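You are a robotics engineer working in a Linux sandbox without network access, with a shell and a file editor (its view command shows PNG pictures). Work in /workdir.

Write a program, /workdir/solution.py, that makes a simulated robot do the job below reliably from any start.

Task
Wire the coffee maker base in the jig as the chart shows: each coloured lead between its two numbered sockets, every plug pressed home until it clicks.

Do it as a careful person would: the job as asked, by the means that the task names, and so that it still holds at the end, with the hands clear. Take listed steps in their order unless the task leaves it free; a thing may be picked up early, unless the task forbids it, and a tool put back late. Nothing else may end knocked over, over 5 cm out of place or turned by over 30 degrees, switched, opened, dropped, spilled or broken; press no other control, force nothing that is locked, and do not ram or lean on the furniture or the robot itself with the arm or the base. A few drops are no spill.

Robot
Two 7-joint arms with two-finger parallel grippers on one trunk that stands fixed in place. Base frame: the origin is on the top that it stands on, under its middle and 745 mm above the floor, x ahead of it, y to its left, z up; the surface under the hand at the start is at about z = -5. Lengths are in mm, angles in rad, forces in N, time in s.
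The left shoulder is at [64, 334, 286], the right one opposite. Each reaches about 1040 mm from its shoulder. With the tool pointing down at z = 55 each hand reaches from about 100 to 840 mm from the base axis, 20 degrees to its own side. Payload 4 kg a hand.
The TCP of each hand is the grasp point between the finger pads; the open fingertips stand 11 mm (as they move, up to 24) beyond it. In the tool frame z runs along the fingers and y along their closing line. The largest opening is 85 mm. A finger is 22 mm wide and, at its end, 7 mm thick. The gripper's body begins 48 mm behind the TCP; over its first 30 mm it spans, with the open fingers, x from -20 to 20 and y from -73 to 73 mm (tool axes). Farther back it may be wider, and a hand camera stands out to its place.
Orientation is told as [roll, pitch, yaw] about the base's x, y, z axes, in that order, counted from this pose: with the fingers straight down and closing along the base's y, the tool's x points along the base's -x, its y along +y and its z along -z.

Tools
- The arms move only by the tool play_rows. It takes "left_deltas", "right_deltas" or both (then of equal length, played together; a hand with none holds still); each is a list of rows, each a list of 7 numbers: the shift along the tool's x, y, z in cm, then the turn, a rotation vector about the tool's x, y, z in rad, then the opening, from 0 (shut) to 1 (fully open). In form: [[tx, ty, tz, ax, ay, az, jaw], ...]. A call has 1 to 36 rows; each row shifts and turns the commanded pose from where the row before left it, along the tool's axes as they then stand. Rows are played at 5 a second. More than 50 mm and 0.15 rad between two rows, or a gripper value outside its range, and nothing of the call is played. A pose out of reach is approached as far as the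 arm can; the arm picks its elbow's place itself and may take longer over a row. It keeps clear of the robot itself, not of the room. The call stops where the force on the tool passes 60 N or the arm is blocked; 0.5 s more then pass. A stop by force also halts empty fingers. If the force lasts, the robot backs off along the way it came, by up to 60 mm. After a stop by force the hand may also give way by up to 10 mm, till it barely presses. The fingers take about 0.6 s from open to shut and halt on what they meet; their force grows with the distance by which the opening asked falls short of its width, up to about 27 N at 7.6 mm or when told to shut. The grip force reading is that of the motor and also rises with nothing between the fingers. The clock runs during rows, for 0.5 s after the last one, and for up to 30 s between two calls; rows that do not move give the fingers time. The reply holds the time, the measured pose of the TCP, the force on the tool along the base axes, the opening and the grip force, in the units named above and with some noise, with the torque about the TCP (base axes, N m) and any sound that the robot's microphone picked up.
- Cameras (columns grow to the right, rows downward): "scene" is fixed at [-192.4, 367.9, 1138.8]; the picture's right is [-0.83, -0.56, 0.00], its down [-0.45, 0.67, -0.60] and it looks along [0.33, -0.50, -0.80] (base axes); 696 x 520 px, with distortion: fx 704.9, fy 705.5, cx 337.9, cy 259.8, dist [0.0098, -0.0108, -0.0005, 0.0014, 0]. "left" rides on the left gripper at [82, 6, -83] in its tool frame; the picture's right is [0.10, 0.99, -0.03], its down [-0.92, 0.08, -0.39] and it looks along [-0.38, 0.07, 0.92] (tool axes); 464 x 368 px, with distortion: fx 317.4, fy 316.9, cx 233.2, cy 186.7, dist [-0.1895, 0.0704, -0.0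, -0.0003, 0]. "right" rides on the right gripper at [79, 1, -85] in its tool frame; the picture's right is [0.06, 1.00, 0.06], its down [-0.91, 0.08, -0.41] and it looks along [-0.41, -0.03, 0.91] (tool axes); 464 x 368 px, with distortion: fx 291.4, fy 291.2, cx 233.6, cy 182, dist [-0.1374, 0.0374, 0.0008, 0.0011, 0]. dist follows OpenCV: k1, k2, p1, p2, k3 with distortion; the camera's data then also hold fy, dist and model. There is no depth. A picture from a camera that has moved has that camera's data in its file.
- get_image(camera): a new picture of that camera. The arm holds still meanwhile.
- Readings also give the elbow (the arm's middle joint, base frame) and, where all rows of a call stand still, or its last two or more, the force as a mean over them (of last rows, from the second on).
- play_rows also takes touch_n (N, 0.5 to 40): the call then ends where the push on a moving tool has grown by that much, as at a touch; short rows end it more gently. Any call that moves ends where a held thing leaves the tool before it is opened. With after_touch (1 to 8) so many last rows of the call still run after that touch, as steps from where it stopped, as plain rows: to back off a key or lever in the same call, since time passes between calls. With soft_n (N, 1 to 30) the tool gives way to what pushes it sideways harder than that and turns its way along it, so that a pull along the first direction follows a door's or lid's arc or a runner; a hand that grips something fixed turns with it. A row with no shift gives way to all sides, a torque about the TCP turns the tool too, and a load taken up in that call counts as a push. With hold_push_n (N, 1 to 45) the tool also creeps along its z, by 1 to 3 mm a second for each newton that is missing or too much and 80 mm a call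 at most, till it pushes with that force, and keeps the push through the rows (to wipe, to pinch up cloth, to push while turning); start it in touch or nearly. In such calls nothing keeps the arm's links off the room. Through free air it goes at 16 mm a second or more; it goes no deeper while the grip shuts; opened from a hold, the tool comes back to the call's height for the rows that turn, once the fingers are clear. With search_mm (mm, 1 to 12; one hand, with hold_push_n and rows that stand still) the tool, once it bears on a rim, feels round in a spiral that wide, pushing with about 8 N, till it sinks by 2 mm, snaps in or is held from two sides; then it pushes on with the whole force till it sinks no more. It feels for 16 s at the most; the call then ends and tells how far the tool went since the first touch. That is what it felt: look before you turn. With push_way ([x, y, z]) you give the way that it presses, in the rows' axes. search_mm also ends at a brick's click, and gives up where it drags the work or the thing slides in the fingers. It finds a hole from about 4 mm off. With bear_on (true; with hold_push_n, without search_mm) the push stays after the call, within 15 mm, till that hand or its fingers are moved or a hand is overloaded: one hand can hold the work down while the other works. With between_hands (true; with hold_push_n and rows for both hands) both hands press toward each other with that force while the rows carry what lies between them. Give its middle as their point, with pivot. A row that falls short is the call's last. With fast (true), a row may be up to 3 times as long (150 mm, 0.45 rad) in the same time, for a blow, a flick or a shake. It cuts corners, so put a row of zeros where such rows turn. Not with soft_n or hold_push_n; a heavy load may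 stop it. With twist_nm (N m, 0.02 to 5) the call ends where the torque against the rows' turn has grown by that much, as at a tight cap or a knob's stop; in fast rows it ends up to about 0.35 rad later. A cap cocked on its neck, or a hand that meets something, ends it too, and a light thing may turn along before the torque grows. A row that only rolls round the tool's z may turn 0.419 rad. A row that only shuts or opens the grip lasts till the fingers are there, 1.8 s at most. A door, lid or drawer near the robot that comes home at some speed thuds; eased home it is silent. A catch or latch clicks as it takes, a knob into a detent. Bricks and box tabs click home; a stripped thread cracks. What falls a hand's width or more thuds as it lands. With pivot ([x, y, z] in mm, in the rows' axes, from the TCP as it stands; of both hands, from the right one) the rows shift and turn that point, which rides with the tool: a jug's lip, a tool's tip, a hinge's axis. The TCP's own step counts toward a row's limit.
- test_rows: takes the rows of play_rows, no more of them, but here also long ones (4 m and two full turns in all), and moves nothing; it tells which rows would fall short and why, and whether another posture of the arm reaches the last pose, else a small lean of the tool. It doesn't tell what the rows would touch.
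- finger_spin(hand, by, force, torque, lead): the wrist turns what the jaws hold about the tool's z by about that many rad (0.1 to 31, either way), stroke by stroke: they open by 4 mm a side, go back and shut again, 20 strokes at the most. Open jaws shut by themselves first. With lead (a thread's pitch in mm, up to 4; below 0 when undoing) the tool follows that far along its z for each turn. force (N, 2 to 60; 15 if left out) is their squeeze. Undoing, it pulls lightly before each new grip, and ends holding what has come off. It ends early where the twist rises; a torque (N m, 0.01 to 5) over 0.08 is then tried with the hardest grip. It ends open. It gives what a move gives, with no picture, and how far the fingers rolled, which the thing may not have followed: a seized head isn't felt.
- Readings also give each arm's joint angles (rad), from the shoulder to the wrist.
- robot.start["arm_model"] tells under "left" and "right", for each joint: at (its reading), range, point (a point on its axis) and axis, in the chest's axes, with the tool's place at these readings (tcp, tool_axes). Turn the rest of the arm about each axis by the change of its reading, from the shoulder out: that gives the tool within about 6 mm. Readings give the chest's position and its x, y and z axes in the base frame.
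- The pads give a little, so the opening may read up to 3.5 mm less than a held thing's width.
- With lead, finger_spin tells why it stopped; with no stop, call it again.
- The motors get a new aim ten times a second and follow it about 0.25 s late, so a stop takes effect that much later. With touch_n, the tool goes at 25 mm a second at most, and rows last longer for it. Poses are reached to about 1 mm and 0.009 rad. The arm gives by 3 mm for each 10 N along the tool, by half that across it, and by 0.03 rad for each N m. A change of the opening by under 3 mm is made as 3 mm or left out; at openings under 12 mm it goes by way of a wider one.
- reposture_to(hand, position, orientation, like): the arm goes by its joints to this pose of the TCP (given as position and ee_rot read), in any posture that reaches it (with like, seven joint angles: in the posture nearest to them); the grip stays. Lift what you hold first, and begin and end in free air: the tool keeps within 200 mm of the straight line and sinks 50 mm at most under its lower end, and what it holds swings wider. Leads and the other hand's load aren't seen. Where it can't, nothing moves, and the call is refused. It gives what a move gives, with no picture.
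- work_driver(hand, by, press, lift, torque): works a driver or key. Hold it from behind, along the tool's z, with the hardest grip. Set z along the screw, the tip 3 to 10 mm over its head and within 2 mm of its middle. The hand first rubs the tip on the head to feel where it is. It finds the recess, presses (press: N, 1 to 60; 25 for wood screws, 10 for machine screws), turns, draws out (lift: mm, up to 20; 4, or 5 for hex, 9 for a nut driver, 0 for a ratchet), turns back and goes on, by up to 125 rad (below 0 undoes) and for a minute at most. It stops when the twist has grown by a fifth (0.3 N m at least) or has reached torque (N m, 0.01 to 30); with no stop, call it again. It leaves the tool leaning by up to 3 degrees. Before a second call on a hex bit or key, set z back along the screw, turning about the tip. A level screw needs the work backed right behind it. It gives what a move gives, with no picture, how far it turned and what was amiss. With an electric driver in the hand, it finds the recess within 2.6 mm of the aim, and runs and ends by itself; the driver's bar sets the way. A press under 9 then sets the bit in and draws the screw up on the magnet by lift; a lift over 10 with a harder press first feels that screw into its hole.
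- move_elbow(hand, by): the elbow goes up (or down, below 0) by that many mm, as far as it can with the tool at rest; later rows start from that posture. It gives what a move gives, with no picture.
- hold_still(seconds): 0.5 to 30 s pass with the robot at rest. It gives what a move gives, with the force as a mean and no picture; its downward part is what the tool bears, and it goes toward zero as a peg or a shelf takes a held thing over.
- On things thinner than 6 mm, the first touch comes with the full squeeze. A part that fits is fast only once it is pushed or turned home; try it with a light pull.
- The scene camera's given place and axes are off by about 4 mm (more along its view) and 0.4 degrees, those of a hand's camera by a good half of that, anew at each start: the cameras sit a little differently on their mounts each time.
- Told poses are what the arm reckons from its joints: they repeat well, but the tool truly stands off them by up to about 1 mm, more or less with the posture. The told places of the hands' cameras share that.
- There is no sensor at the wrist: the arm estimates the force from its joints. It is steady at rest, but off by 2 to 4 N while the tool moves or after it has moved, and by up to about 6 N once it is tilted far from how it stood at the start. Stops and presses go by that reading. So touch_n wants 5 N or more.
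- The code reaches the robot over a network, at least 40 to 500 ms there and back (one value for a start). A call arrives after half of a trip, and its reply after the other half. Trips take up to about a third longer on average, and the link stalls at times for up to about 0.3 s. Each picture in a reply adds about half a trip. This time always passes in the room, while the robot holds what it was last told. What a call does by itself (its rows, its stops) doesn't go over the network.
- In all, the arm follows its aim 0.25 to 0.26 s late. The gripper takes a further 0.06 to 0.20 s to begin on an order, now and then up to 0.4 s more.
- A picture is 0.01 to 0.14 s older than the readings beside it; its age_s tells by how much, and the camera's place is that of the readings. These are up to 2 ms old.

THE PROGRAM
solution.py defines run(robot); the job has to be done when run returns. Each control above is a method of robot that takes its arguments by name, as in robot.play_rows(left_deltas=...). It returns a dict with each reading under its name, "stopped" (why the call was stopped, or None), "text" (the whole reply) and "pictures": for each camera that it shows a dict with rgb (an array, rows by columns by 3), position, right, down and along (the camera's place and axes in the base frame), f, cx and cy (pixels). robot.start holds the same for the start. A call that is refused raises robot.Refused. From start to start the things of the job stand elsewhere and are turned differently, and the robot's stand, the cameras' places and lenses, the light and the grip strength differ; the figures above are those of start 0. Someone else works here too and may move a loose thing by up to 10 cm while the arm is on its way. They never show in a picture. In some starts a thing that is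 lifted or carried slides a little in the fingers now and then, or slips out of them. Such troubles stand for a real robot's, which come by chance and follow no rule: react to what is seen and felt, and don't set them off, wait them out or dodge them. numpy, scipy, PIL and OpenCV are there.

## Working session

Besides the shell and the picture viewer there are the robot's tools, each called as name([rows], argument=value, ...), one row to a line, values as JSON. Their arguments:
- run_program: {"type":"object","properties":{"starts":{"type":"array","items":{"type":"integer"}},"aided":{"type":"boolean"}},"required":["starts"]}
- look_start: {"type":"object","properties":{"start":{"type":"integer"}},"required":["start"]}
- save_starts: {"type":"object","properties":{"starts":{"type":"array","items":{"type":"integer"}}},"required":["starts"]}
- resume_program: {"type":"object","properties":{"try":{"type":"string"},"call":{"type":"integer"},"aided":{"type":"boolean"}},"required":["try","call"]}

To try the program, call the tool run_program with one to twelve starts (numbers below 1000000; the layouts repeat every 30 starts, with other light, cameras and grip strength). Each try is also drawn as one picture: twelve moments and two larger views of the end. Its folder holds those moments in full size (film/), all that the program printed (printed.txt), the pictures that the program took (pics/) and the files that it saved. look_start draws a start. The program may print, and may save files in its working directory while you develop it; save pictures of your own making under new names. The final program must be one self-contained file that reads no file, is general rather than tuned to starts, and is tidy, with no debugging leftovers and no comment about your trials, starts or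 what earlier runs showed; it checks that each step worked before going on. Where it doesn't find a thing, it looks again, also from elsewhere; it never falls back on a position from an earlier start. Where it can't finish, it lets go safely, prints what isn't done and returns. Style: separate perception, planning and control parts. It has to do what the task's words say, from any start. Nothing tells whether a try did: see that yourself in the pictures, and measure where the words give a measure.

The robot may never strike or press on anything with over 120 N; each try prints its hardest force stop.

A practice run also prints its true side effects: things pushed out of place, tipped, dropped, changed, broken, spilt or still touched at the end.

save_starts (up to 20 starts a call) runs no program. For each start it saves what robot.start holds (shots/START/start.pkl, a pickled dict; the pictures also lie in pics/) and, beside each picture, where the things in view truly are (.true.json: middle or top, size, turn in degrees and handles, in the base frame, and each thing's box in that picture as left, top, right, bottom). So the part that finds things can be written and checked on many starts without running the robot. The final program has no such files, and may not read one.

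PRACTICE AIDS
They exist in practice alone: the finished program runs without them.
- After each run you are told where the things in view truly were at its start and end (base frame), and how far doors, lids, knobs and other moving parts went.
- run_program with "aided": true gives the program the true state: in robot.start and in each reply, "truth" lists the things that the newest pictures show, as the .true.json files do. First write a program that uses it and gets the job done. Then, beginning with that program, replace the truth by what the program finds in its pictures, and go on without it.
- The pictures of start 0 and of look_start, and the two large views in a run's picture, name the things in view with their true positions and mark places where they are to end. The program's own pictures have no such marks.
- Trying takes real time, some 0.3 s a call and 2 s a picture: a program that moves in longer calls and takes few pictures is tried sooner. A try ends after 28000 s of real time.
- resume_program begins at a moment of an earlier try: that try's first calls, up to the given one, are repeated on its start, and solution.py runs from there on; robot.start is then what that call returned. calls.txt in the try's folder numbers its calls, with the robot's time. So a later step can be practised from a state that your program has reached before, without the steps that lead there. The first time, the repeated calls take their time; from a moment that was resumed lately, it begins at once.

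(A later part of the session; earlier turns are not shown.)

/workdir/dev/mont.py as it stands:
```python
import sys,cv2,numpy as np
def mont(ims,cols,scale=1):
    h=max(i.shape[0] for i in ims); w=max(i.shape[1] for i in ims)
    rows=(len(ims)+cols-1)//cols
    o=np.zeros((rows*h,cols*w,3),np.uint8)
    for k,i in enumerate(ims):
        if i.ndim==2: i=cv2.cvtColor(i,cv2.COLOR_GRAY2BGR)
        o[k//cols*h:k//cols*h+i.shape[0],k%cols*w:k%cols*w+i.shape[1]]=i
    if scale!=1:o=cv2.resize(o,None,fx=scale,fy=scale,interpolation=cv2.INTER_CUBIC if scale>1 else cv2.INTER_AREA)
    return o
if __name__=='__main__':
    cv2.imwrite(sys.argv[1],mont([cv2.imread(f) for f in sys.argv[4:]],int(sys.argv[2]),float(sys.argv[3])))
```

```bash
cd /workdir; cat src/30_view.py src/31_colours.py src/32_sockets.py src/33_jig.py src/35_plugs.py
```

```text
# =============================================================================
# Perception
# =============================================================================

class Mount:
    """How a hand camera truly sits, as a twist away from its told place, and how it shows colours."""

    def __init__(self):
        self.twist = np.zeros(6)
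        self.doubt = np.inf
        self.cast, self.hue_shift = np.ones(3), 0.0


class View:
    """One picture of a hand camera, with the hand's state when it was taken."""

    def __init__(self, picture, mount, tool, opening):
        self.rgb = np.ascontiguousarray(picture["rgb"], np.uint8)
        self.size = np.array(self.rgb.shape[1::-1])
        self.focal = np.array([picture["f"], picture.get("fy", picture["f"])], float)
        self.centre = np.array([picture["cx"], picture["cy"]], float)
        self.lens = np.array(picture.get("dist", np.zeros(5)), float)
        u, _, v = np.linalg.svd(np.array([picture[k] for k in ("right", "down", "along")], float).T)
        self.told = Pose(picture["position"], u @ v)
        self.mount, self.tool, self.opening = mount, tool, opening
        self.sockets, self.covers = {}, {}
        self.update()

    def update(self):
        """Takes over the newest estimate of the mount."""
        self.pose = self.told.nudged(self.mount.twist)
        self.__dict__.pop("unhidden", None)

    def pixels(self, local):
        """Pixels of points in the camera's own frame."""
        k1, k2, p1, p2, k3 = self.lens
        flat = np.clip(local[..., :2] / np.maximum(local[..., 2:], 1e-3), -1.5, 1.5)
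        x, y = flat[..., 0], flat[..., 1]
        r2 = x * x + y * y
        gain = 1 + r2 * (k1 + r2 * (k2 + r2 * k3))
        bent = np.stack([x * gain + 2 * p1 * x * y + p2 * (r2 + 2 * x * x),
                         y * gain + 2 * p2 * x * y + p1 * (r2 + 2 * y * y)], -1)
        return np.where(r2[..., None] < 1.7, bent, 2 * flat) * self.focal + self.centre

    def project(self, points):
        return self.pixels(self.pose.inward(points))

    def rays(self, pixels):
        flat = ((np.asarray(pixels, float) - self.centre) / self.focal).reshape(-1, 1, 2)
        flat = cv2.undistortPointsIter(flat, np.eye(3), self.lens, None, None, (3, 30, 1e-8))
        local = np.c_[flat.reshape(-1, 2), np.ones(len(flat))]
        return unit(local @ self.pose.R.T).reshape(np.shape(pixels)[:-1] + (3,))

    def on_plane(self, pixels, point, normal=UP):
        rays = self.rays(pixels)
        return self.pose.p + rays * (np.dot(point - self.pose.p, normal) / (rays @ normal))[..., None]

    def mm_per_pixel(self, point):
        return norm(point - self.pose.p) / self.focal[0]

    def silhouette(self, boxes, grown):
        mask = np.zeros(self.rgb.shape[:2], np.float32)
        for box in boxes:
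            outline = self.project(box.pose.outward(CORNERS * (box.half + grown)))
            cv2.fillConvexPoly(mask, cv2.convexHull(np.round(outline).astype(np.int32)), 1)
        return mask

    def unhidden(self):
        """1 where the hand's own fingers don't cover the picture."""
        return 1 - self.silhouette(finger_boxes(self.tool, self.opening), 0.7)

    def shows(self, points):
        return sample(self.unhidden, self.project(points)) > 0.99


def sample(image, pixels):
    """Interpolated values of an image; 0 outside it."""
    flat = np.asarray(pixels, np.float32).reshape(-1, 2)
    grid = np.resize(flat, (len(flat) // 512 + 1, 512, 2))
    values = cv2.remap(image, grid, None, cv2.INTER_LINEAR)
    values = values.reshape((-1,) + image.shape[2:])[:len(flat)]
    return values.reshape(np.shape(pixels)[:-1] + image.shape[2:])


def plane_grid(frame, half_x, half_y, step):
    """Points of a frame's x-y plane: rows along y, columns along x."""
    x, y = np.meshgrid(*(step * np.arange(-round(h / step), round(h / step) + 1) for h in (half_x, half_y)))
    return frame.outward(np.stack([x, y, np.zeros_like(x)], -1))


def hue_of(rgb):
    """Hue in degrees, from -60 to 300."""
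    return (cv2.cvtColor(np.float32(rgb), cv2.COLOR_RGB2HSV)[..., 0] + 60) % 360 - 60


def disc(radius):
    return cv2.getStructuringElement(cv2.MORPH_ELLIPSE, (2 * radius + 1,) * 2)


def balance_colours(views, jig):
    """Sets one camera's colour cast from the jig's white parts, and its hue shift from the green lead."""
    mount, whites, greens = views[0].mount, [], []
    tops = np.concatenate([box.pose.outward(plane_grid(Pose(UP), 0.7, 0.7, 0.2).reshape(-1, 3) * box.half)
                           for paint, box in jig.parts if paint == "white"])
    for view in views:
        colours = sample(view.rgb, view.project(tops))[view.shows(tops) & ~jig.hides(view.pose.p, tops + UP)]
        whites.extend(colours[(colours.max(1) < 250) & (colours.min(1) > 70)] / np.array(PAINTS["white"]))
    if len(whites) > 30:
        cast = np.median(unit(whites), 0)
        mount.cast = cast / cast.mean()
    for view in views:
        colours = sample(view.rgb, view.project(plane_grid(jig.pose.shifted(20 * UP), 110, 260, 2.0))) / mount.cast
        greens.extend(hue_of(colours)[colours[..., 1] - colours[..., ::2].max(-1) > 40])
    if len(greens) > 30:
        mount.hue_shift = float(np.clip(np.median(greens) - 128, -8, 8))


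def lead_cover(view, colour):
    """How much of each pixel has a lead's colour, from 0 to 1."""
    if colour not in view.covers:
        weights, least, (low, high), saturation = LEAD_KEYS[colour]
        image = cv2.GaussianBlur(np.float32(view.rgb / view.mount.cast), (0, 0), 0.6)
        depth = image @ np.float32(weights)
        hue = hue_of(image) - view.mount.hue_shift
        sure = (depth > least) & (hue > low) & (hue < high) & (np.ptp(image, axis=-1) > saturation * image.max(-1))
        sure = np.uint8(sure & (cv2.blur(np.float32(sure), (3, 3)) > 0.3))
        if colour == "brown":
            sure[cv2.dilate(lead_cover(view, "red"), disc(2)) > 0.5] = 0
        full = cv2.dilate(depth * sure, disc(2))
        none = np.minimum(cv2.erode(depth, disc(3)), 0.5 * least)
        cover = np.clip((depth - none) / np.maximum(full - none, 1), 0, 1) * (full > 0)
        view.covers[colour] = np.float32(np.maximum(cover, cv2.erode(sure, disc(2))))
    return view.covers[colour]


def look_alikes(view, jig, colour):
    """1 where the jig's own parts have a lead's colour."""
    return view.silhouette([box for paint, box in jig.parts if paint in LOOK_ALIKES[colour]], 1.5)


def find_socket(view, guess, scale, reach):
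    """The pixel of the round socket near a guessed place, or None if it isn't plainly seen."""
    slant = unit(view.pose.p - guess)[2]
    if slant < 0.4 or view.mm_per_pixel(guess) / slant > 1.9 or not view.shows(guess):
        return None
    step, span = 0.25, 6.0 * scale
    image = view.rgb.astype(np.float32)
    grid = plane_grid(Pose(guess), reach + span, reach + span, step)
    patch = sample(image, view.project(grid))
    spots = plane_grid(Pose(), span, span, step)
    inside = (norm(spots) < span).astype(np.float32)
    disc = np.clip(0.5 + (SOCKET_RADIUS * scale - norm(spots)) / 1.5, 0, 1).astype(np.float32)
    disc = (disc - (disc * inside).sum() / inside.sum()) * inside
    spread = cv2.filter2D(patch ** 2, -1, inside) - cv2.filter2D(patch, -1, inside) ** 2 / inside.sum()
    match = (cv2.filter2D(patch, -1, disc) ** 2).sum(-1) / (spread.sum(-1) + 30 * inside.sum())
    match[norm(grid - guess) > reach] = 0
    centre = grid[np.unravel_index(match.argmax(), match.shape)]

    spots = spots[inside > 0]
    rings = np.clip(1 - np.abs(norm(spots)[:, None] / span * 8 - np.arange(9)), 0, None)
    basis = np.linalg.qr(np.c_[rings, spots[:, :2]])[0]

    def colours(shift):
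        return sample(image, view.project(centre + spots + shift))

    def unround(shift):
        values = colours(shift)
        return (values - basis @ (basis.T @ values)).ravel()

    for _ in range(4):
        slopes = [(unround(d) - unround(-d)) / 0.6 for d in 0.3 * np.eye(3)[:2]]
        centre[:2] -= np.clip(np.linalg.lstsq(np.transpose(slopes), unround(0), rcond=None)[0], -0.5, 0.5)
    contrast = colours(0).var(0).mean()
    if contrast < 60 or unround(0).var() > 0.07 * contrast or not view.shows(centre + spots).all():
        return None
    return view.project(centre)


def paint_features(rgb):
    """Brightness, redness and blueness, in terms that a change of light only shifts."""
    red, green, blue = np.moveaxis(np.log(np.asarray(rgb, np.float32) + 25), -1, 0)
    return np.stack([(red + green + blue) / 3, 2 * (red - green), 1.5 * (blue - red)], -1)


def find_jig(view, bench):
    """The jig's rough place, by matching its plan with the picture as seen from above; or None."""
    step = 3.0
    middle = view.on_plane(view.centre, np.array([0, 0, bench + SOCKET_TOP - 3]))
    grid = plane_grid(Pose(middle), 360, 360, step)
    seen = view.shows(grid)
    ground = paint_features(sample(cv2.GaussianBlur(view.rgb, (0, 0), 0.8), view.project(grid)))
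    ground[~seen] = np.median(ground[seen], 0)

    def match(yaw, scale):
        c, s = abs(np.cos(yaw)), abs(np.sin(yaw))
        spots = plane_grid(Pose(R=rot_z(-yaw)), 105 * c + 125 * s, 105 * s + 125 * c, step)[..., :2] / scale
        plan = np.tile(np.float32(PAINTS["bench"]), spots.shape[:2] + (1,))
        for paint, a, b in JIG_PARTS:
            plan[np.all((spots > np.minimum(a, b)[:2]) & (spots < np.maximum(a, b)[:2]), -1)] = PAINTS[paint]
        plan = cv2.GaussianBlur(paint_features(plan), (0, 0), 0.8)
        _, score, _, (col, row) = cv2.minMaxLoc(cv2.matchTemplate(ground, plan, cv2.TM_CCOEFF_NORMED))
        return score, yaw, scale, tuple(grid[row + plan.shape[0] // 2, col + plan.shape[1] // 2, :2])

    rough = max(match(yaw, 1.0) for yaw in np.radians(np.arange(-180, 180, 6)))[1]
    score, yaw, scale, place = max(match(rough + turn, scale) for turn in np.radians(np.arange(-4, 4.1, 1))
                                   for scale in np.arange(0.88, 1.13, 0.02))
    return Jig([*place, bench, yaw, scale]) if score > 0.5 else None


class Survey:
    """Fits the jig's place and size, and the cameras' true mounts, to the sockets seen in all pictures."""

    MOUNT_SPREAD = np.array([2.0, 2.0, 3.0, 0.004, 0.004, 0.004])
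    JIG_SPREAD = np.array([20.0, 20.0, 10.0, 0.1, 0.05])
    TOOL_SPREAD = 0.25

    def __init__(self, jig):
        self.jig = self.first = jig
        self.views = []

    def add(self, view, taken=()):
        known = sum(other.mount is view.mount for other in self.views) >= 3
        for number in SOCKETS.keys() - set(taken):
            pixel = find_socket(view, self.jig.socket(number), self.jig.scale, 2.5 if known else 8.0)
            if pixel is not None:
                view.sockets[number] = pixel
        if len(view.sockets) >= (2 if known else 3):
            self.views.append(view)
            self.adjust()
        view.update()

    def misses(self, view, jig, twist):
        """The sockets' errors in one picture, in standard deviations; a shift of them all weighs less."""
        places = np.array([jig.socket(number) for number in view.sockets])
        size = view.mm_per_pixel(places)[:, None]
        error = (view.pixels(view.told.nudged(twist).inward(places)) - list(view.sockets.values())) * size
        noise = 0.04 + 0.12 * size
        common = 1 - 1 / np.sqrt(1 + len(places) * (self.TOOL_SPREAD / noise.mean()) ** 2)
        return ((error - common * error.mean(0)) / noise).ravel()

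    def adjust(self):
        mounts = list(dict.fromkeys(view.mount for view in self.views))

        def unpack(x):
            return (Jig(self.first.state + x[:5] * self.JIG_SPREAD),
                    dict(zip(mounts, x[5:].reshape(-1, 6) * self.MOUNT_SPREAD)))

        def residuals(x):
            jig, twists = unpack(x)
            return np.concatenate([x] + [self.misses(view, jig, twists[view.mount]) for view in self.views])

        start = np.concatenate([(self.jig.state - self.first.state) / self.JIG_SPREAD]
                               + [mount.twist / self.MOUNT_SPREAD for mount in mounts])
        fit = least_squares(residuals, start, loss="soft_l1", f_scale=1.5, x_scale="jac", max_nfev=40)
        self.jig, twists = unpack(fit.x)
        spread = np.sqrt(np.diag(np.linalg.pinv(fit.jac.T @ fit.jac)))[5:].reshape(-1, 6) * self.MOUNT_SPREAD
        for mount, doubt in zip(mounts, spread):
            mount.twist, mount.doubt = twists[mount], float(norm(doubt[:3]))
        for view in self.views:
            view.update()


PLUG_BALLS = np.array(  # x, y, z, radius: they fill a plug's corners, its sleeve and the start of its cord
    [(*corner, BODY_ROUNDING) for corner in BODY_MIDDLE + CORNERS * BODY_CORE]
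    + [(0, y, SLEEVE_END[2], r) for y, r in ((10, SLEEVE_RADIUS), (13, SLEEVE_RADIUS), (18, CORD_RADIUS))])


def plug_spots(view, jig, colour):
    """Pixels at the middles of the patches of a colour that could be plugs."""
    mask = np.uint8(lead_cover(view, colour) * (1 - look_alikes(view, jig, colour)) > 0.5)
    depth = cv2.GaussianBlur(cv2.distanceTransform(mask, cv2.DIST_L2, 5), (0, 0), 1.5)
    rows, cols = np.nonzero((depth > 1.8) & (depth == cv2.dilate(depth, disc(4))))
    spots, widths = [], []
    for i in np.argsort(-depth[rows, cols]):
        pixel, width = np.array([cols[i], rows[i]], float), depth[rows[i], cols[i]] + 1.5
        place = view.on_plane(pixel, jig.pose.p + 25 * UP)
        alone = all(norm(pixel - other) > 1.6 * size for other, size in widths)
        widths.append((pixel, width))
        if alone and 3.8 < width * view.mm_per_pixel(place) < 16 and np.all(np.abs(jig.pose.inward(place)) < LEAD_AREA):
            spots.append(pixel)
    return spots


def crossing(eyes, rays):
    """The point nearest to some lines of sight, and its largest distance from them."""
    across = np.eye(3) - np.einsum("ni,nj->nij", rays, rays)
    point = np.linalg.lstsq(across.sum(0), np.einsum("nij,nj->i", across, eyes), rcond=None)[0]
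    return point, norm(np.einsum("nij,nj->ni", across, point - eyes)).max()


class Outline:
    """What one picture shows of a plug near a place: lines of sight along its edge, and room for its body."""

    STEP, HALF = 0.5, 27.0

    def __init__(self, view, jig, colour, middle):
        self.eye, self.range = view.pose.p, norm(middle - view.pose.p)
        self.frame = Pose(middle, swing(view.pose.R[:, 2], unit(middle - self.eye)) @ view.pose.R)
        self.noise = 0.2 + 0.4 * view.mm_per_pixel(middle)
        grid = plane_grid(self.frame, self.HALF, self.HALF, self.STEP)
        pixels, rays = view.project(grid), unit(grid - self.eye)
        cover = sample(lead_cover(view, colour), pixels)
        strange = np.max([lead_cover(view, other) * (1 - look_alikes(view, jig, other))
                          for other in LEAD_COLOURS if other != colour], 0)
        unknown = ((sample(view.unhidden, pixels) < 0.99) | (sample(strange, pixels) > 0.5)
                   | jig.hides(self.eye, grid - 11 * rays, 0.5))
        alike = sample(look_alikes(view, jig, colour), pixels) > 0
        self.seen = 1 - unknown[norm(grid - middle) < 12].mean()
        room = (cover > 0.5) | unknown | alike
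        self.room = np.float32(ndimage.distance_transform_edt(room) - ndimage.distance_transform_edt(~room)) * self.STEP
        usable = (cv2.dilate(np.uint8(unknown | alike), disc(2)) == 0) & (norm(grid - middle) < 20)
        edges = []
        for a, b in ((np.s_[1:], np.s_[:-1]), (np.s_[:, 1:], np.s_[:, :-1])):
            edge = ((cover[a] > 0.5) != (cover[b] > 0.5)) & usable[a]
            part = (0.5 - cover[a][edge]) / (cover[b][edge] - cover[a][edge])
            edges.append(rays[a][edge] + part[:, None] * (rays[b][edge] - rays[a][edge]))
        self.rays = np.random.default_rng(0).permutation(unit(np.concatenate(edges)))

    def edge_gaps(self, p, R, scale, count):
        """By how much the lines of sight pass the surface of a plug, for many places p of its middle and axes R."""
        way = self.rays[:count] @ R
        eye = (self.eye - p)[:, None] @ R / scale
        near = eye - way * np.sum(eye * way, -1, keepdims=True)
        corners = CORNERS * BODY_CORE
        corner = corners[np.argmax(2 * near @ corners.T + (way @ corners.T) ** 2, -1)]
        normals = unit(np.concatenate([np.cross(way[..., None, :], np.eye(3)), (
            near - corner + way * np.sum(corner * way, -1, keepdims=True))[..., None, :]], -2))
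        body = (np.abs(np.sum(normals * near[..., None, :], -1)) - np.abs(normals) @ BODY_CORE).max(-1) - BODY_ROUNDING
        root = near - (SLEEVE_END - BODY_MIDDLE)[2] * (UP - way * way[..., 2:])
        axis = (0, 1, 0) - way * way[..., 1:2]
        along = root[..., 1] / np.maximum(axis[..., 1], 1e-6)
        sleeve, cord = (norm(root - np.clip(along, 0, end)[..., None] * axis) - radius
                        for end, radius in ((SLEEVE_END[1] - 2, SLEEVE_RADIUS), (SLEEVE_END[1] + 5, CORD_RADIUS)))
        return np.min([body, sleeve, cord], 0) * scale

    def overhangs(self, p, R, scale):
        """How far parts of such plugs would stand out of the patch of their colour."""
        local = self.frame.inward(placed((PLUG_BALLS[:, :3] - BODY_MIDDLE) * scale, p, R))
        flat = np.clip(local[..., :2] * self.range / (self.range + local[..., 2:]), -self.HALF, self.HALF)
        return np.maximum(0, PLUG_BALLS[:, 3] * scale - sample(self.room, (flat + self.HALF) / self.STEP) - self.noise)


def refine_poses(outlines, p, R, scale, count, widths, prior=None):
    """Improves many guesses of a plug's middle p and axes R at once. Returns them with their misfits, best first.

    An edge that is off by much more than the width of its round counts as belonging to something else.
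    """
    def errors(p, R):
        edges = np.concatenate([o.edge_gaps(p, R, scale, count) / o.noise for o in outlines], -1)
        hard = [o.overhangs(p, R, scale) / o.noise * np.sqrt(count / 60) for o in outlines]
        return np.concatenate([edges, *hard] + ([prior(p, R)] if prior else []), -1), edges.shape[1]

    def moved(p, R, step):
        return p + step[..., :3], rot(step[..., 3:] / 10) @ R

    for width in widths:
        error, edges = errors(p, R)
        slopes = np.stack([(errors(*moved(p, R, 0.1 * step))[0] - error) / 0.1 for step in np.eye(6)], 1)
        weights = np.concatenate([1 / (1 + (error[:, :edges] / width) ** 2) ** 2,
                                  1 / np.sqrt(1 + (error[:, edges:] / width) ** 2)], -1)[:, None]
        curvature = (slopes * weights) @ np.swapaxes(slopes, 1, 2) + 2 * np.eye(6)
        p, R = moved(p, R, np.clip(-np.linalg.solve(curvature, (slopes * weights) @ error[..., None])[..., 0], -4, 4))
    error, edges = errors(p, R)
    misfit = (np.sum(error[:, :edges] ** 2 / (error[:, :edges] ** 2 + 2), -1)
              + np.sum(np.sqrt(1 + error[:, edges:] ** 2) - 1, -1)) / max(edges, 1)
    order = np.argsort(misfit)
    return p[order], R[order], misfit[order]


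def staying(frame, shift, turn):
    """The prior that a plug's middle and axes are those of a frame, to within a shift and a turn along its axes."""
    return lambda p, R: 3 * np.concatenate([frame.inward(p) / shift, rot_vector(frame.R.T @ R) / turn], -1)


def plug_at(colour, middle, R, scale):
    return Plug(colour, Pose(middle - R @ BODY_MIDDLE * scale, R), scale)


@dataclass
class Sighting:
    plug: Plug
    misfit: float  # about the share of the edges round it that it leaves unexplained
    lead: float  # by how much the next best way to lie fits worse
    views: float  # how many unhidden views that amounts to

    @property
    def sure(self):
        return self.misfit < 0.4 and self.lead > 0.06 and self.views > (1.5 if self.lead >= 1 else 2.4)


def fit_plug(views, jig, colour, middle):
    """The sighting of a plug near a place, however it lies; or None."""
    outlines = [Outline(view, jig, colour, middle) for view in views]
    outlines = [outline for outline in outlines if len(outline.rays) > 40]
    if len(outlines) < 2:
        return None
    solid = np.r_[PLUG_BALLS[:, :3], [-(PIN_LENGTH - 3) * UP]] - BODY_MIDDLE

    def sunk(p, R):
        points = placed(solid * jig.scale, p, R)
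        free = norm(points[:, -1, None, :2] - jig.holes()[:, :2]).min(-1) < 4
        depths = np.maximum(0, -jig.distance(points))
        depths[free, -1] = 0
        return 1.5 * depths

    R = Rotation.create_group("I").as_matrix()
    p, R, _ = refine_poses(outlines, np.tile(middle, (len(R), 1)), R, jig.scale, 30, (9, 8, 7, 6, 5, 4, 3, 3))
    R = np.concatenate([R[:6], R[0] @ Rotation.create_group("O").as_matrix()])
    p = np.concatenate([p[:6], np.tile(p[0], (24, 1))])
    p, R, _ = refine_poses(outlines, p, R, jig.scale, 60, (6, 5, 4, 3, 2, 2))
    p, R, misfit = refine_poses(outlines, p[:12], R[:12], jig.scale, 200, (2, 2, 2), sunk)
    lead = min(misfit[R[:, :, 2] @ R[0][:, 2] < 0.9], default=1.0) - misfit[0]
    seats = jig.holes() + BODY_MIDDLE * jig.scale
    seat = seats[norm(seats - p[0]).argmin()]
    if norm(seat - p[0]) < 3.5 and abs(R[0][2, 2]) > 0.97:
        upright = rot_z(heading(R[0][:, 1]) - np.pi / 2)
        seated = refine_poses(outlines, seat[None], upright[None], jig.scale, 200, (3, 2, 2),
                              staying(Pose(seat, upright), (1.0, 1.0, 0.05), (0.002, 0.002, 1.0)))
        if seated[2][0] < misfit[0] + 0.1:
            (p, R, misfit), lead = seated, 1.0
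    return Sighting(plug_at(colour, p[0], R[0], jig.scale), misfit[0], lead, sum(o.seen for o in outlines))


def follow_plug(view, jig, plug, shift, turn):
    """A known plug as one more picture shows it, if it has shifted and turned by about so much; or None."""
    outline = Outline(view, jig, plug.colour, plug.middle)
    if len(outline.rays) < 25:
        return None
    p, R, misfit = refine_poses([outline], plug.middle[None], plug.pose.R[None], plug.scale, 200, (8, 6, 4, 3, 2, 2),
                                staying(Pose(plug.middle, plug.pose.R), shift, turn))
    return Sighting(plug_at(plug.colour, p[0], R[0], plug.scale), misfit[0], 0.0, outline.seen)


def find_plugs(views, jig, colour, near, within):
    """The sightings of the plugs of one colour round a place, from pictures taken from different sides; best first."""
    sights = [[(view.pose.p, ray) for ray in (view.rays(spot) for spot in plug_spots(view, jig, colour))]
              for view in views]
    places = []
    for first, second in itertools.combinations(sights, 2):
        for pair in itertools.product(first, second):
            eyes, rays = map(np.array, zip(*pair))
            place, gap = crossing(eyes, rays)
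            if gap < 3 and norm(rays[0] - rays[1]) > 0.25 and norm(place - near) < within and jig.distance(place) > -1:
                places.append(place)
    fits = []
    while places:
        close = norm(np.array(places)[:, None] - places) < 12
        group = close[close.sum(0).argmax()]
        fits.append(fit_plug(views, jig, colour, np.mean(np.array(places)[group], 0)))
        places = list(np.array(places)[~group])
    return sorted((fit for fit in fits if fit), key=lambda fit: fit.misfit)
```

```bash
cd /workdir; cat src/50_motion.py src/52_cords.py dev/hooks.py dev/common.py dev/t11.py
```

```text
# =============================================================================
# Planning
# =============================================================================

TRAVEL_HEIGHT = 95.0  # of the fingertips over the bench: above plugs and cords


class Reach:
    """What one arm can do, judged from the place of its wrist with the elbow up. Takes many poses at once."""

    def __init__(self, model, chest):
        points = chest.outward(model["point"])
        self.shoulder = np.array([*points[0, :2], points[1, 2]])
        self.upper, self.fore = norm(points[3] - points[1]), norm(points[5] - points[3])
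        self.hand = norm(chest.outward(model["tcp"]) - points[5])
        self.near, self.far = (self.span(bend) for bend in (model["range"][3][1], 0.25))
        self.max_bend, self.max_spin = model["range"][5][1], model["range"][6][1]
        self.spin_sign = np.sign(np.dot(model["axis"][6], model["tool_axes"][2]))

    def span(self, bend):
        return np.sqrt(self.upper ** 2 + self.fore ** 2 + 2 * self.upper * self.fore * np.cos(bend))

    def wrist(self, p, pointing):
        return p - self.hand * pointing

    def elbow(self, wrist):
        span = np.clip(norm(wrist - self.shoulder), self.near, self.far)[..., None]
        out = unit(wrist - self.shoulder)
        along = (self.upper ** 2 - self.fore ** 2 + span ** 2) / (2 * span)
        return self.shoulder + along * out + np.sqrt(self.upper ** 2 - along ** 2) * unit(UP - out * out[..., 2:])

    def neutral(self, p, pointing):
        """The tool's axes with the last joint at the middle of its range."""
        return swing(-UP, pointing) @ rot_z(heading(self.wrist(p, pointing) - self.shoulder) + np.pi) @ TOOL_DOWN

    def spin(self, p, R):
        local = np.swapaxes(self.neutral(p, R[..., 2]), -1, -2) @ R
        return np.arctan2(local[..., 1, 0], local[..., 0, 0])

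    def turn(self, start_p, start_R, p, R):
        """How far the tool turns about the vertical between two poses, with the last joint within its range."""
        ends = [heading(self.wrist(p, R[..., 2]) - self.shoulder) - self.spin(p, R)
                for p, R in ((start_p, start_R), (p, R))]
        return ends[1] - ends[0]

    def slack(self, p, R):
        """Roughly how many mm a pose lies within the arm's limits."""
        wrist = self.wrist(p, R[..., 2])
        span = norm(wrist - self.shoulder)
        bend = np.arccos(np.clip(np.sum(unit(wrist - self.elbow(wrist)) * R[..., 2], -1), -1, 1))
        return np.min([span - self.near, self.far - span, norm((wrist - self.shoulder)[..., :2]) - 190,
                       wrist[..., 0] - self.shoulder[0] + 60, 200 * (self.max_bend - bend),
                       100 * (self.max_spin - 0.1 - np.abs(self.spin(p, R)))], 0)

    def lean(self, p, pointing):
        """The nearest way to point that keeps the wrist within reach."""
        for _ in range(12):
            out = self.wrist(p, pointing) - self.shoulder
            pointing = unit(p - self.shoulder - unit(out) * np.clip(norm(out), self.near + 8, self.far)[..., None])
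        return pointing


class Space:
    """The solid things that one arm has to keep clear of."""

    def __init__(self, reach, bench, work, room):
        self.reach, self.bench, self.work, self.room = reach, bench, work, room

    def distance(self, points):
        """Distance from the nearest solid; true up to 60 mm."""
        flat = points.reshape(-1, 3)
        best = flat[:, 2] - self.bench
        for solids, chosen in ((self.work, np.flatnonzero(best < 140)), (self.room, np.arange(len(flat)))):
            if len(chosen):
                part = flat[chosen]
                middle = part.mean(0)
                extent = norm(part - middle).max() + 60
                for solid in solids:
                    if solid.distance(middle) < extent:
                        best[chosen] = np.minimum(best[chosen], solid.distance(part))
        return best.reshape(points.shape[:-1])

    def clearance(self, p, R):
        """Free space round the hand, behind the fingers, and round the forearm."""
        wrist = self.reach.wrist(p, R[..., 2])[..., None, :]
        forearm = wrist + (self.reach.elbow(wrist) - wrist) * np.array([[0.25], [0.5], [0.75], [1.0]])
        centres = np.concatenate([placed(HAND_BALLS[:, :3], p, R), forearm], -2)
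        return (self.distance(centres) - np.r_[HAND_BALLS[:, 3], [50.0] * 4]).min(-1)

    def headroom(self, p, R, opening):
        """How far the whole hand is over the travel height."""
        fingers = placed(finger_points(opening, opening), p, R)[..., 2].min(-1)
        hand = (placed(HAND_BALLS[:, :3], p, R)[..., 2] - HAND_BALLS[:, 3]).min(-1)
        return np.minimum(fingers, hand) - self.bench - TRAVEL_HEIGHT

    def travel_clearance(self, p, R, opening):
        tips = np.array([(0, side * (opening / 2 + 4), fingertip_reach(opening) - 8) for side in (-1, 1)])
        return np.minimum(self.clearance(p, R), self.distance(placed(tips, p, R)).min(-1) - 15)

    def above(self, pose, opening, extra=0.0):
        """The pose lifted to the travel height."""
        return pose.shifted(UP * max(0.0, extra - self.headroom(pose.p, pose.R, opening)))


def routes(space, start, spin, goal, opening, extra=0.0, turn=None):
    """Ways through free air from start to goal, the best first: pairs of poses and the last joint's final spin.

    With turn, only ways that turn the tool about the vertical by that much are given.
    """
    reach = space.reach
    first = spin + wrap(reach.spin(start.p, start.R) - spin)
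    last = reach.spin(goal.p, goal.R)
    needed = min(8.0, *(space.travel_clearance(end.p, end.R, opening) - 2 for end in (start, goal)))
    tilt = rot_vector(swing(start.R[:, 2], goal.R[:, 2]))
    for final in (last, last - np.copysign(2 * np.pi, last)):
        if abs(final) > reach.max_spin + 0.6:
            continue
        for back, up in ((0, 0), (30, 20), (-30, 20), (70, 40), (-70, 40), (120, 80), (-120, 80), (40, 200)):
            length = norm(goal.p - start.p) + 2 * np.hypot(back, up)
            t = np.linspace(0, 1, int(max(length / 25, (abs(final - first) + norm(tilt)) / 0.2)) + 2)[:, None]
            p = start.p + t * (goal.p - start.p) + np.sin(np.pi * t) * (-back, 0, up)
            pointing = reach.lean(p, rot(t * tilt) @ start.R[:, 2])
            R = reach.neutral(p, pointing) @ rot_z(first + t[:, 0] * (final - first))
            R[0], R[-1] = start.R, goal.R
            p[1:-1, 2] += np.maximum(0, extra - space.headroom(p, R, opening))[1:-1]
            if turn is not None and abs(rot_vector(R[1:] @ np.swapaxes(R[:-1], 1, 2))[:, 2].sum() - turn) > np.pi:
                break
            if space.travel_clearance(p, R, opening).min() >= needed:
                yield [Pose(*pair) for pair in zip(p[1:], R[1:])], final
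                break


def viewpoints(space, jig, start, spin, view, target, ranges, earlier, opening, turned=False):
    """Tool poses from which the hand's camera sees a target, the best first.

    They are near the start and look from other sides than the earlier views did; with turned,
    they also differ from these in the tool's axes, which shows how the camera is mounted.
    """
    camera = view.tool.inverse() @ view.pose
    leans = [np.eye(3)] + [rot(tilt * level(way)) for tilt in (0.3, 0.55) for way in np.arange(8) * np.pi / 4]
    axes = (np.array(leans)[:, None] @ rot_z(np.arange(12) * np.pi / 6) @ TOOL_DOWN).reshape(-1, 3, 3)
    axes = np.r_[axes, [start.R]]
    sights = [(0, -0.1, 1)] if turned else [(0, 0, 1), (0, -0.28, 1), (-0.35, -0.1, 1), (0.35, -0.1, 1)]
    spots = camera.outward(np.concatenate([unit(sights) * distance for distance in ranges]))
    R = np.repeat(axes, len(spots), 0)
    p = target - (spots @ np.swapaxes(axes, 1, 2)).reshape(-1, 3)
    keep = (space.reach.slack(p, R) > 12) & (space.headroom(p, R, opening) > 0)
    p, R = p[keep], R[keep]
    eye = p + R @ camera.p
    sight = unit(eye - target)
    around = target + 8 * level(np.arange(8) * np.pi / 4) + 4 * UP
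    cost = (norm(p - start.p) / 250 + np.abs(space.reach.spin(p, R) - spin) * 0.35
            + norm(R[..., 2] - start.R[:, 2]) * 0.5 + (1 + R[:, 2, 2]) * 3 + norm(eye - target) / 70
            + 12 * np.maximum(0, 0.75 - sight[:, 2]) + 10 * jig.hides(eye[:, None], around[None]).mean(-1)
            + np.maximum(0, 40 - space.reach.slack(p, R)) / 40)
    for other in earlier:
        cost += 4 * np.maximum(0, 1 - norm(sight - unit(other.pose.p - target)) / 0.8) ** 1.5
        if turned:
            cost += 5 * np.maximum(0, 1 - norm(R[..., 0] - other.tool.R[:, 0]) / 1.5)
    if not earlier:
        cost += 8 * (1 - sight[:, 2])
    cost[space.travel_clearance(p, R, opening) < 18] = np.inf
    while len(cost) and np.isfinite(cost.min()):
        best = cost.argmin()
        yield Pose(p[best], R[best])
        cost[(norm(p - p[best]) < 60) & (norm((R - R[best]).reshape(-1, 9)) < 0.6)] = np.inf


@dataclass
class CordShapes:
    """For each of many cases, the several shapes in which a cord could come to rest, seen from above."""
    lines: np.ndarray  # points along each shape, as x + iy
    turnings: np.ndarray  # how far its heading turns from the first plug to the second
    strains: np.ndarray  # its bending energy; 1 for a half circle
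    ends: tuple

    @property
    def strain(self):
        return self.strains.min(-1)

    @property
    def turning(self):
        return np.take_along_axis(self.turnings, self.strains.argmin(-1)[..., None], -1)[..., 0]

    def cost(self, keep_off):
        """How unwelcome each case is: strained, or likely near places given as (point, radius, margin, weight)."""
        def nearness(lines, point, radius, margin, weight):
            gap = np.abs(lines - complex(*point[:2])).min(-1) - radius
            return weight * (np.exp(-(np.maximum(gap, 0) / margin) ** 2) - np.minimum(gap, 0) / 40)

        costs = (sum(nearness(self.lines, *place) for place in keep_off)
                 + sum(nearness(self.lines[..., 5:-5], end, 8, 14, 1.5) for end in self.ends))
        return 0.6 * self.strain + np.max(costs * np.exp(2 * (self.strain[..., None] - self.strains)), -1)


def cord_shapes(first, first_heading, second, second_heading):
    """The level shapes of a cord between two upright plugs, for many headings of their sleeves."""
    start, end = (h[..., None] for h in np.broadcast_arrays(first_heading, second_heading))
    origin = complex(*first[:2]) + SLEEVE_END[1] * np.exp(1j * start)
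    chord = (complex(*second[:2]) + SLEEVE_END[1] * np.exp(1j * end) - origin) / CORD_LENGTH
    t, orders = (np.arange(40) + 0.5) / 40, np.arange(1, 6)
    waves = np.sin(np.pi * orders[:, None] * t)
    turning = (end + np.pi - start) % (2 * np.pi) - np.repeat([0, 2 * np.pi], 4)
    bends = np.zeros(turning.shape + orders.shape)
    bends[..., :2] = np.tile(CORNERS[:4, 1:], (2, 1))
    for _ in range(30):
        way = np.exp(1j * (start[..., None] + turning[..., None] * t + bends @ waves))
        miss, slope = chord - way.mean(-1), 1j * way @ waves.T / len(t)
        slope = np.stack([slope.real, slope.imag], -2)
        eased = np.swapaxes(slope / orders ** 2, -1, -2)
        wanted = slope @ bends[..., None] + np.stack([miss.real, miss.imag], -1)[..., None]
        step = (eased @ np.linalg.solve(slope @ eased + 1e-5 * np.eye(2), wanted))[..., 0] - bends
        bends += 0.5 * step / np.maximum(1, norm(step))[..., None]
    strain = (turning / np.pi) ** 2 + np.sum((orders * bends) ** 2, -1) / 2 + 60 * np.abs(miss)
    return CordShapes(origin[..., None] + np.cumsum(way, -1) * CORD_LENGTH / len(t), turning, strain, (first, second))


# ---- dev hooks
import pickle as _pk, time as _tm, sys as _sys
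np.set_printoptions(precision=1,suppress=True,linewidth=200)
_N=[0]; _T0=_tm.time(); TAG=['']; _LOG=open('calls.log','w')
_call=Link.call
def _c(self,control,**a):
    r=_call(self,control,**a); _N[0]+=1
    h=next((k.split('_')[0] for k in a if k.endswith('_deltas')),a.get('hand'))
    ex=[l for l in r['text'].split('\n') if not l.startswith(('left_','right_','clock','chest','left joints','right joints','taken','every row'))]
    o={k:v for k,v in a.items() if not k.endswith('_deltas')}
    s=f"#{_N[0]} {_tm.time()-_T0:.0f}s t={self.readings.get('clock')} {control} {h} {len(a.get(f'{h}_deltas',[]))} {o or ''}"
    if h and h+'_position' in r: s+=f" p{r[h+'_position']} F{r[h+'_ft_force']} w{r[h+'_width']} q{np.round(r[h+'_joint angles'],2).tolist()}"
    print(s,ex or '',file=_LOG,flush=True)
    return r
Link.call=_c
_look=Arm.look
def _l(self):
    v=_look(self); R=self.link.readings
    _pk.dump(dict(pic=R['pictures'][self.side],side=self.side,p=v.tool.p,R=v.tool.R,w=v.opening,tag=TAG[0],truth=R.get('truth'),twist=self.mount.twist.copy(),jig=CELL[0].jig.state if CELL and CELL[0].survey else None),open(f'v{_N[0]:04d}.pkl','wb'))
    return v
Arm.look=_l
CELL=[]
_ci=Cell.__init__
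def _ci2(self,robot): CELL.append(self); _ci(self,robot)
Cell.__init__=_ci2
_NOTES=open('notes.log','w')
def _fmt(x):
    if isinstance(x,(float,np.floating)): return f'{x:.2f}'
    if isinstance(x,np.ndarray): return '['+' '.join(f'{v:.2f}' if np.abs(x).max()<1.2 else f'{v:.1f}' for v in x.ravel())+']'
    if isinstance(x,tuple): return '('+' '.join(map(_fmt,x))+')'
    return str(x)
def note(*a): print(f'#{_N[0]}',*map(_fmt,a),file=_NOTES,flush=True)
def truly(plug):
    T=[t for t in CELL[0].link.readings.get('truth') or [] if t['name']==plug.colour+' plug']
    if not T: return ''
    c=plug.at((0,4,5)); t=min(T,key=lambda t:norm(c-t['centre'])); R=plug.pose.R
    return f"err{_fmt(c-t['centre'])} yaw{np.degrees(wrap(heading(R[:,0])+np.pi-np.radians(t['yaw']))):.0f} tilt{np.degrees(plug.tilt):.0f}/{t['tilt']}"
def show(m,jig):
    a=m.plug.pose@m.hold; b=m.goal@m.hold
    return f"{m.cost:.1f} {m.arm.side[0]} x{jig.pose.inward(m.plug.middle)[0]:.0f}>{m.socket} h{np.degrees(heading(m.goal.R[:,1])):.0f} {'y' if abs(m.hold.R[1,1])>.5 else 'x'} t{np.degrees(np.arccos(min(1,-a.R[2,2]))):.0f}/{np.degrees(np.arccos(min(1,-b.R[2,2]))):.0f} turn{m.turn and round(np.degrees(m.turn))}"
import glob,pickle,sys,json,time
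sys.path.insert(0,'/workdir/dev')
for _f in sorted(glob.glob('/workdir/src/*.py')): exec(compile(open(_f).read(),_f,'exec'))
from mont import mont
np.set_printoptions(precision=2,suppress=True,linewidth=160)
def save(name,rgb): cv2.imwrite('/workdir/dev/'+name+'.png',np.ascontiguousarray(rgb[...,::-1]) if rgb.ndim==3 else rgb)
def gridded(v,frame,hx,hy,step,g=10):
    im=np.ascontiguousarray(sample(v.rgb,v.project(plane_grid(frame,hx,hy,step))))
    im=(255*(im/255.)**.7).astype(np.uint8); o=im.copy()
    for x in range(-hx//g*g+g,hx,g):
        X=int(round((x+hx)/step)); cv2.line(o,(X,0),(X,9999),(255,255,0),1)
        if x%(2*g)==0: cv2.putText(im,str(x),(X-10,12),0,.4,(255,0,255),1); cv2.putText(o,str(x),(X-10,12),0,.4,(255,0,255),1)
    for y in range(-hy//g*g+g,hy,g):
        Y=int(round((y+hy)/step)); cv2.line(o,(0,Y),(9999,Y),(255,255,0),1)
        if y%(2*g)==0: cv2.putText(im,str(y),(0,Y+4),0,.4,(255,0,255),1); cv2.putText(o,str(y),(0,Y+4),0,.4,(255,0,255),1)
    return cv2.addWeighted(im,.75,o,.25,0)
def load_run(d):
    """views of a run, with the final mounts and jig"""
    D=[pickle.load(open(f,'rb')) for f in sorted(glob.glob(d+'/v*.pkl'))]
    M={}
    for x in D:
        M.setdefault(x['side'],Mount()).twist=x['twist']
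    V=[]
    for x in D:
        v=View(x['pic'],M[x['side']],Pose(x['p'],x['R']),x['w']); v.tag=x['tag']; v.truth=x['truth']; v.side=x['side']; V.append(v)
    J=[x['jig'] for x in D if x['jig'] is not None]
    for m in M.values(): balance_colours([v for v in V if v.mount is m][:6],Jig(J[-1]))
    return V,Jig(J[-1])
RUNS=sorted(glob.glob('/workdir/runs/00[89]_*'))
def DBG(*a): print(*[np.round(x,2) if not isinstance(x,str) else x for x in a],end=" | ")
def vs_truth(plug,T):
    c=plug.at((0,4,5)); t=min([t for t in T if t['name']==plug.colour+' plug'],key=lambda t:norm(c-t['centre']))
    R=plug.pose.R
    return f"d{np.round(c-t['centre'],1)} yaw{np.degrees(wrap(heading(R[:,0])+np.pi-np.radians(t['yaw']))):.0f} tilt {np.degrees(np.arccos(R[2,2])):.0f}/{t['tilt']}"
class FakeRobot:
    def __init__(s,n): s.start=pickle.load(open(f'/workdir/shots/{n%30}/start.pkl','rb'))
def fake_cell(d):
    n=int(d.split('start')[1]); f=f'/tmp/cell{n}.pkl'
    import os
    cell=Cell(FakeRobot(n))
    if not os.path.exists(f):
        V,jig=load_run(d); v=[v for v in V if v.tag=='chart'][0]
        T=[t for t in v.truth if 'chart' in t['name']][0]
        F=Pose((*T['centre'][:2],T['foot_top_z'][0]),rot_z(np.radians(T['yaw']+90)))@Pose((-T['size'][1]/2,0,0),rot((0,-CHART_SLOPE,0)))
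        chart=Chart(F,T['size'][0]/420,{'brown': [1, 3], 'red': [4, 5], 'blue': [2, 6], 'green': [7, 8]})
        P=[]
        for t in [t for v in V for t in v.truth if 'plug' in t['name']]:
            c=t['name'].split()[0]
            if any(norm(p.middle-t['centre'])<15 for p in P): continue
            g=[v for v in V if isinstance(v.tag,dict) and norm(np.subtract(v.tag['centre'],t['centre']))<5]
            if t['tilt']: P.append(find_plugs(g,jig,c,np.array(t['centre']),25)[0].plug)
            else:
                R=rot_z(np.radians(t['yaw']+180)); P.append(Plug(c,Pose(t['centre']-R@(0,4,5)*jig.scale,R),jig.scale))
        pickle.dump((jig.state,chart,P),open(f,'wb'))
    st,cell.chart,cell.plugs=pickle.load(open(f,'rb')); cell.survey=Survey(Jig(st))
    return cell
def show(m,jig):
    a=m.plug.pose@m.hold; b=m.goal@m.hold
    return f"{m.cost:.1f} {m.arm.side[0]} x{jig.pose.inward(m.plug.middle)[0]:.0f}>{m.socket} h{np.degrees(heading(m.goal.R[:,1])):.0f} {'y' if abs(m.hold.R[1,1])>.5 else 'x'} t{np.degrees(np.arccos(min(1,-a.R[2,2]))):.0f}/{np.degrees(np.arccos(min(1,-b.R[2,2]))):.0f} turn{m.turn and round(np.degrees(m.turn))}"
def note(*a): print(*a)
exec(open('/workdir/dev/common.py').read())
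ims=[]
for d in RUNS[int(sys.argv[1])::2]:
    cell=fake_cell(d); jig=cell.jig; t=time.time(); print(d[-2:],end=' ')
    im=np.full((400,400,3),255,np.uint8); px=lambda p:(np.int32(200-(np.asarray(p)[...,1::-1]-jig.pose.p[1::-1])*.8))
    for n in SOCKETS: cv2.circle(im,px(jig.socket(n)).tolist(),6,(0,0,0))
    for r in cell.posts: cv2.circle(im,px(r.a).tolist(),int(r.radius*.8),(0,0,0))
    for c in cell.chart.wiring:
        for k in range(2):
            P=[p for p in cell.plugs if p.colour==c and not p.socket]
            P=[p for p in P if p.tilt>.2] or P
            M=sorted([m for p in P for m in lead_moves(cell,c,p)],key=lambda m:m.cost)
            if not M:
                print('NONE',round(np.degrees(P[0].tilt)),end=' '); h=[h for h in jig.rack_holes() if all(norm(p.pose.p-h)>9 for p in cell.plugs if p is not P[0])]
                h=min(h,key=lambda h:norm(h-P[0].middle)); P[0].pose=Pose(h,jig.pose.R@rot_z(0 if c[0]=='b' else np.pi)); M=lead_moves(cell,c,P[0])
            m=M[0]; print(show(m,jig),end=' | '); m.plug.pose=m.goal; m.plug.socket=m.socket
        a,b=[p for p in cell.plugs if p.colour==c]
        cv2.polylines(im,[px(cord_shapes(a.middle,a.heading,b.middle,b.heading).points)],False,LEAD_COLOURS[c],2)
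    print(round(time.time()-t)); ims.append(im)
save('m%d'%(1+int(sys.argv[1])),mont(ims,4,.8))
```

```bash
cd /workdir; ls runs; ls runs/010_start4 | head -20; grep -E "feel|push|grip" runs/010_start4/notes.log | cut -c1-150 | head -40; grep -n "touch_n" runs/010_start4/calls.log | head -4 | cut -c1-700
```

```text
004_start0
005_start0
006_start0
007_start0
008_start2
008_start22
009_start30
009_start35
009_start36
009_start37
009_start38
009_start39
009_start40
009_start41
009_start42
009_start47
009_start48
009_start49
010_start1
010_start13
010_start14
010_start22
010_start3
010_start4
calls.log
calls.txt
film
film.png
notes.log
pics
printed.txt
solution.py
v0007.pkl
v0010.pkl
v0013.pkl
v0016.pkl
v0019.pkl
v0022.pkl
v0027.pkl
v0030.pkl
v0033.pkl
v0036.pkl
v0039.pkl
v0042.pkl
#63 grip 14.40 14.48 [-0.3 1.4 -0.1] [29.9]
#71 feel (0 0) [0.1 -0.7 8.4] 10.35 [0.5 0.0 2.1] err[-0.33 -0.47 -0.02] yaw-0 tilt0/0
#72 push [0.2 0.3 1.5] [-0.4 0.7 2.2] ['heard: snap']
#92 grip 14.40 14.48 [-0.20 1.10 0.40] [29.9]
#104 feel (0 0) [0.3 -0.6 9.9] 10.35 [1.0 0.0 2.2] err[-0.2 -0.0 1.4] yaw0 tilt0/4
#105 push [0.1 -0.1 9.8] [-0.4 1.4 1.4] []
#109 feel (2 0) [-0.4 1.2 8.0] 10.35 [0.7 0.0 1.7] err[0.1 -0.2 1.5] yaw0 tilt0/4
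#110 push [-0.2 1.0 2.9] [0.90 -0.70 0.40] []
#238 grip 14.40 14.48 [1.1 1.6 1.8] [30.0]
#250 feel (0 0) [0.4 -0.0 7.8] 10.34 [1.6 1.1 0.5] err[-0.80 -0.59 0.50] yaw0 tilt0/2
#251 push [0.13 -0.51 0.51] [0.6 1.9 -2.6] ['heard: snap']
#270 grip 14.40 14.48 [-0.7 1.3 3.2] [30.0]
#282 feel (0 0) [0.3 -0.7 10.4] 10.34 [-1.2 -0.6 1.8] err[0.1 -0.0 3.2] yaw0 tilt0/4
#283 push [-0.3 -0.7 4.5] [-1.4 -4.2 0.2] []
#290 feel (2 0) [-0.1 1.5 5.3] 10.34 [-1.6 -1.6 1.0] err[-0.2 0.9 3.1] yaw-1 tilt1/2
#291 push [0.0 1.3 5.2] [-1.5 -1.4 0.6] []
#298 feel (-2 0) [-0.4 -0.5 8.2] 10.34 [-1.7 0.5 -2.5] err[-0.3 0.1 3.7] yaw-1 tilt2/2
#299 push [-0.2 -0.6 7.9] [-1.3 -0.1 -0.6] []
#306 feel (0 2) [-6.0 1.6 13.4] 10.34 [-1.3 -0.3 -0.1] err[-0.1 0.4 3.1] yaw-0 tilt0/2
#307 push [-5.7 1.4 13.4] [-1.5 0.5 1.0] []
#310 feel (0 -2) [1.8 -1.0 13.1] 10.34 [-1.3 1.2 1.0] err[-0.1 0.6 3.8] yaw-1 tilt0/2
#311 push [2.0 -0.2 12.8] [-1.1 2.2 0.7] []
#316 feel (4 0) [2.0 3.4 13.1] 10.34 [-2.0 1.2 0.4] err[-0.2 0.3 2.8] yaw-0 tilt0/1
#317 push [0.2 1.0 6.0] [-1.8 -0.3 -1.0] []
#324 feel (-4 0) [-0.4 -0.7 6.5] 10.34 [-2.1 2.0 -2.4] err[-0.1 0.0 4.0] yaw-1 tilt2/2
#325 push [-0.4 -0.7 6.4] [-1.7 1.0 -1.0] []
#453 grip 14.40 14.48 [0.60 0.40 0.40] [29.3]
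#461 feel (0 0) [0.4 -0.6 8.2] 10.35 [-0.50 -0.90 0.80] err[-0.09 0.58 -0.01] yaw0 tilt0/0
#462 push [0.2 0.3 1.2] [0.3 -0.4 -1.3] ['heard: snap']
#482 grip 14.40 14.48 [0.7 1.9 1.0] [29.8]
#494 feel (0 0) [0.6 -0.1 7.7] 10.35 [0.10 0.90 -0.40] err[-0.72 -0.13 0.46] yaw0 tilt0/0
#495 push [0.3 0.4 3.8] [0.00 0.70 -0.20] []
#517 grip 14.80 14.48 [0.90 0.80 0.30] [30.0]
#525 feel (0 0) [0.5 0.0 7.7] 10.35 [2.0 1.4 1.3] err[-0.66 -0.91 0.40] yaw-0 tilt0/1
#526 push [-0.1 0.2 2.8] [1.2 0.6 0.1] []
#532 feel (2 0) [-0.2 -1.7 9.0] 10.35 [1.7 2.4 1.8] err[-0.39 -0.48 -0.28] yaw0 tilt0/1
#533 push [-0.3 -0.1 2.7] [1.8 2.5 0.7] []
#537 feel (-2 0) [1.2 1.9 9.1] 10.35 [0.9 1.1 1.2] err[-1.09 -0.19 -0.23] yaw-0 tilt1/2
#538 push [0.8 1.2 8.4] [0.4 1.1 2.1] []
#545 feel (0 2) [2.3 0.2 9.5] 10.35 [0.20 -0.50 0.80] err[-0.91 0.25 0.20] yaw-0 tilt0/1
71:#71 161s t=119.9 play_rows left 21 {'touch_n': 8.0} p[293.5, -122.6, 80.5] F[0.5, 0.0, 2.1] w14.4 q[1.13, 0.72, 0.07, 1.6, -0.07, 0.83, -0.51] ["stopped in row 11 (left hand): the force on the tool changed by as much as was asked; the commanded pose now lies on the row's line, as far along as the tool got"]
72:#72 167s t=123.5 play_rows left 23 {'touch_n': 30.0} p[293.6, -121.6, 73.6] F[-0.4, 0.7, 2.2] w14.4 q[1.13, 0.73, 0.07, 1.6, -0.07, 0.81, -0.51] ['heard: snap', "stopped in row 15 (left hand): the force on the tool changed by as much as was asked; the commanded pose now lies on the row's line, as far along as the tool got"]
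104:#104 232s t=170.0 play_rows left 21 {'touch_n': 8.0} p[291.9, -190.3, 81.9] F[1.0, 0.0, 2.2] w14.4 q[1.09, 0.84, -0.11, 1.34, 0.1, 0.97, 0.09] ["stopped in row 8 (left hand): the force on the tool changed by as much as was asked; the commanded pose now lies on the row's line, as far along as the tool got"]
105:#105 236s t=173.2 play_rows left 24 {'touch_n': 30.0} p[291.7, -189.8, 81.8] F[-0.4, 1.4, 1.4] w14.4 q[1.09, 0.84, -0.11, 1.34, 0.1, 0.98, 0.09] ["stopped in row 13 (left hand): the force on the tool changed by as much as was asked; the commanded pose now lies on the row's line, as far along as the tool got"]
```

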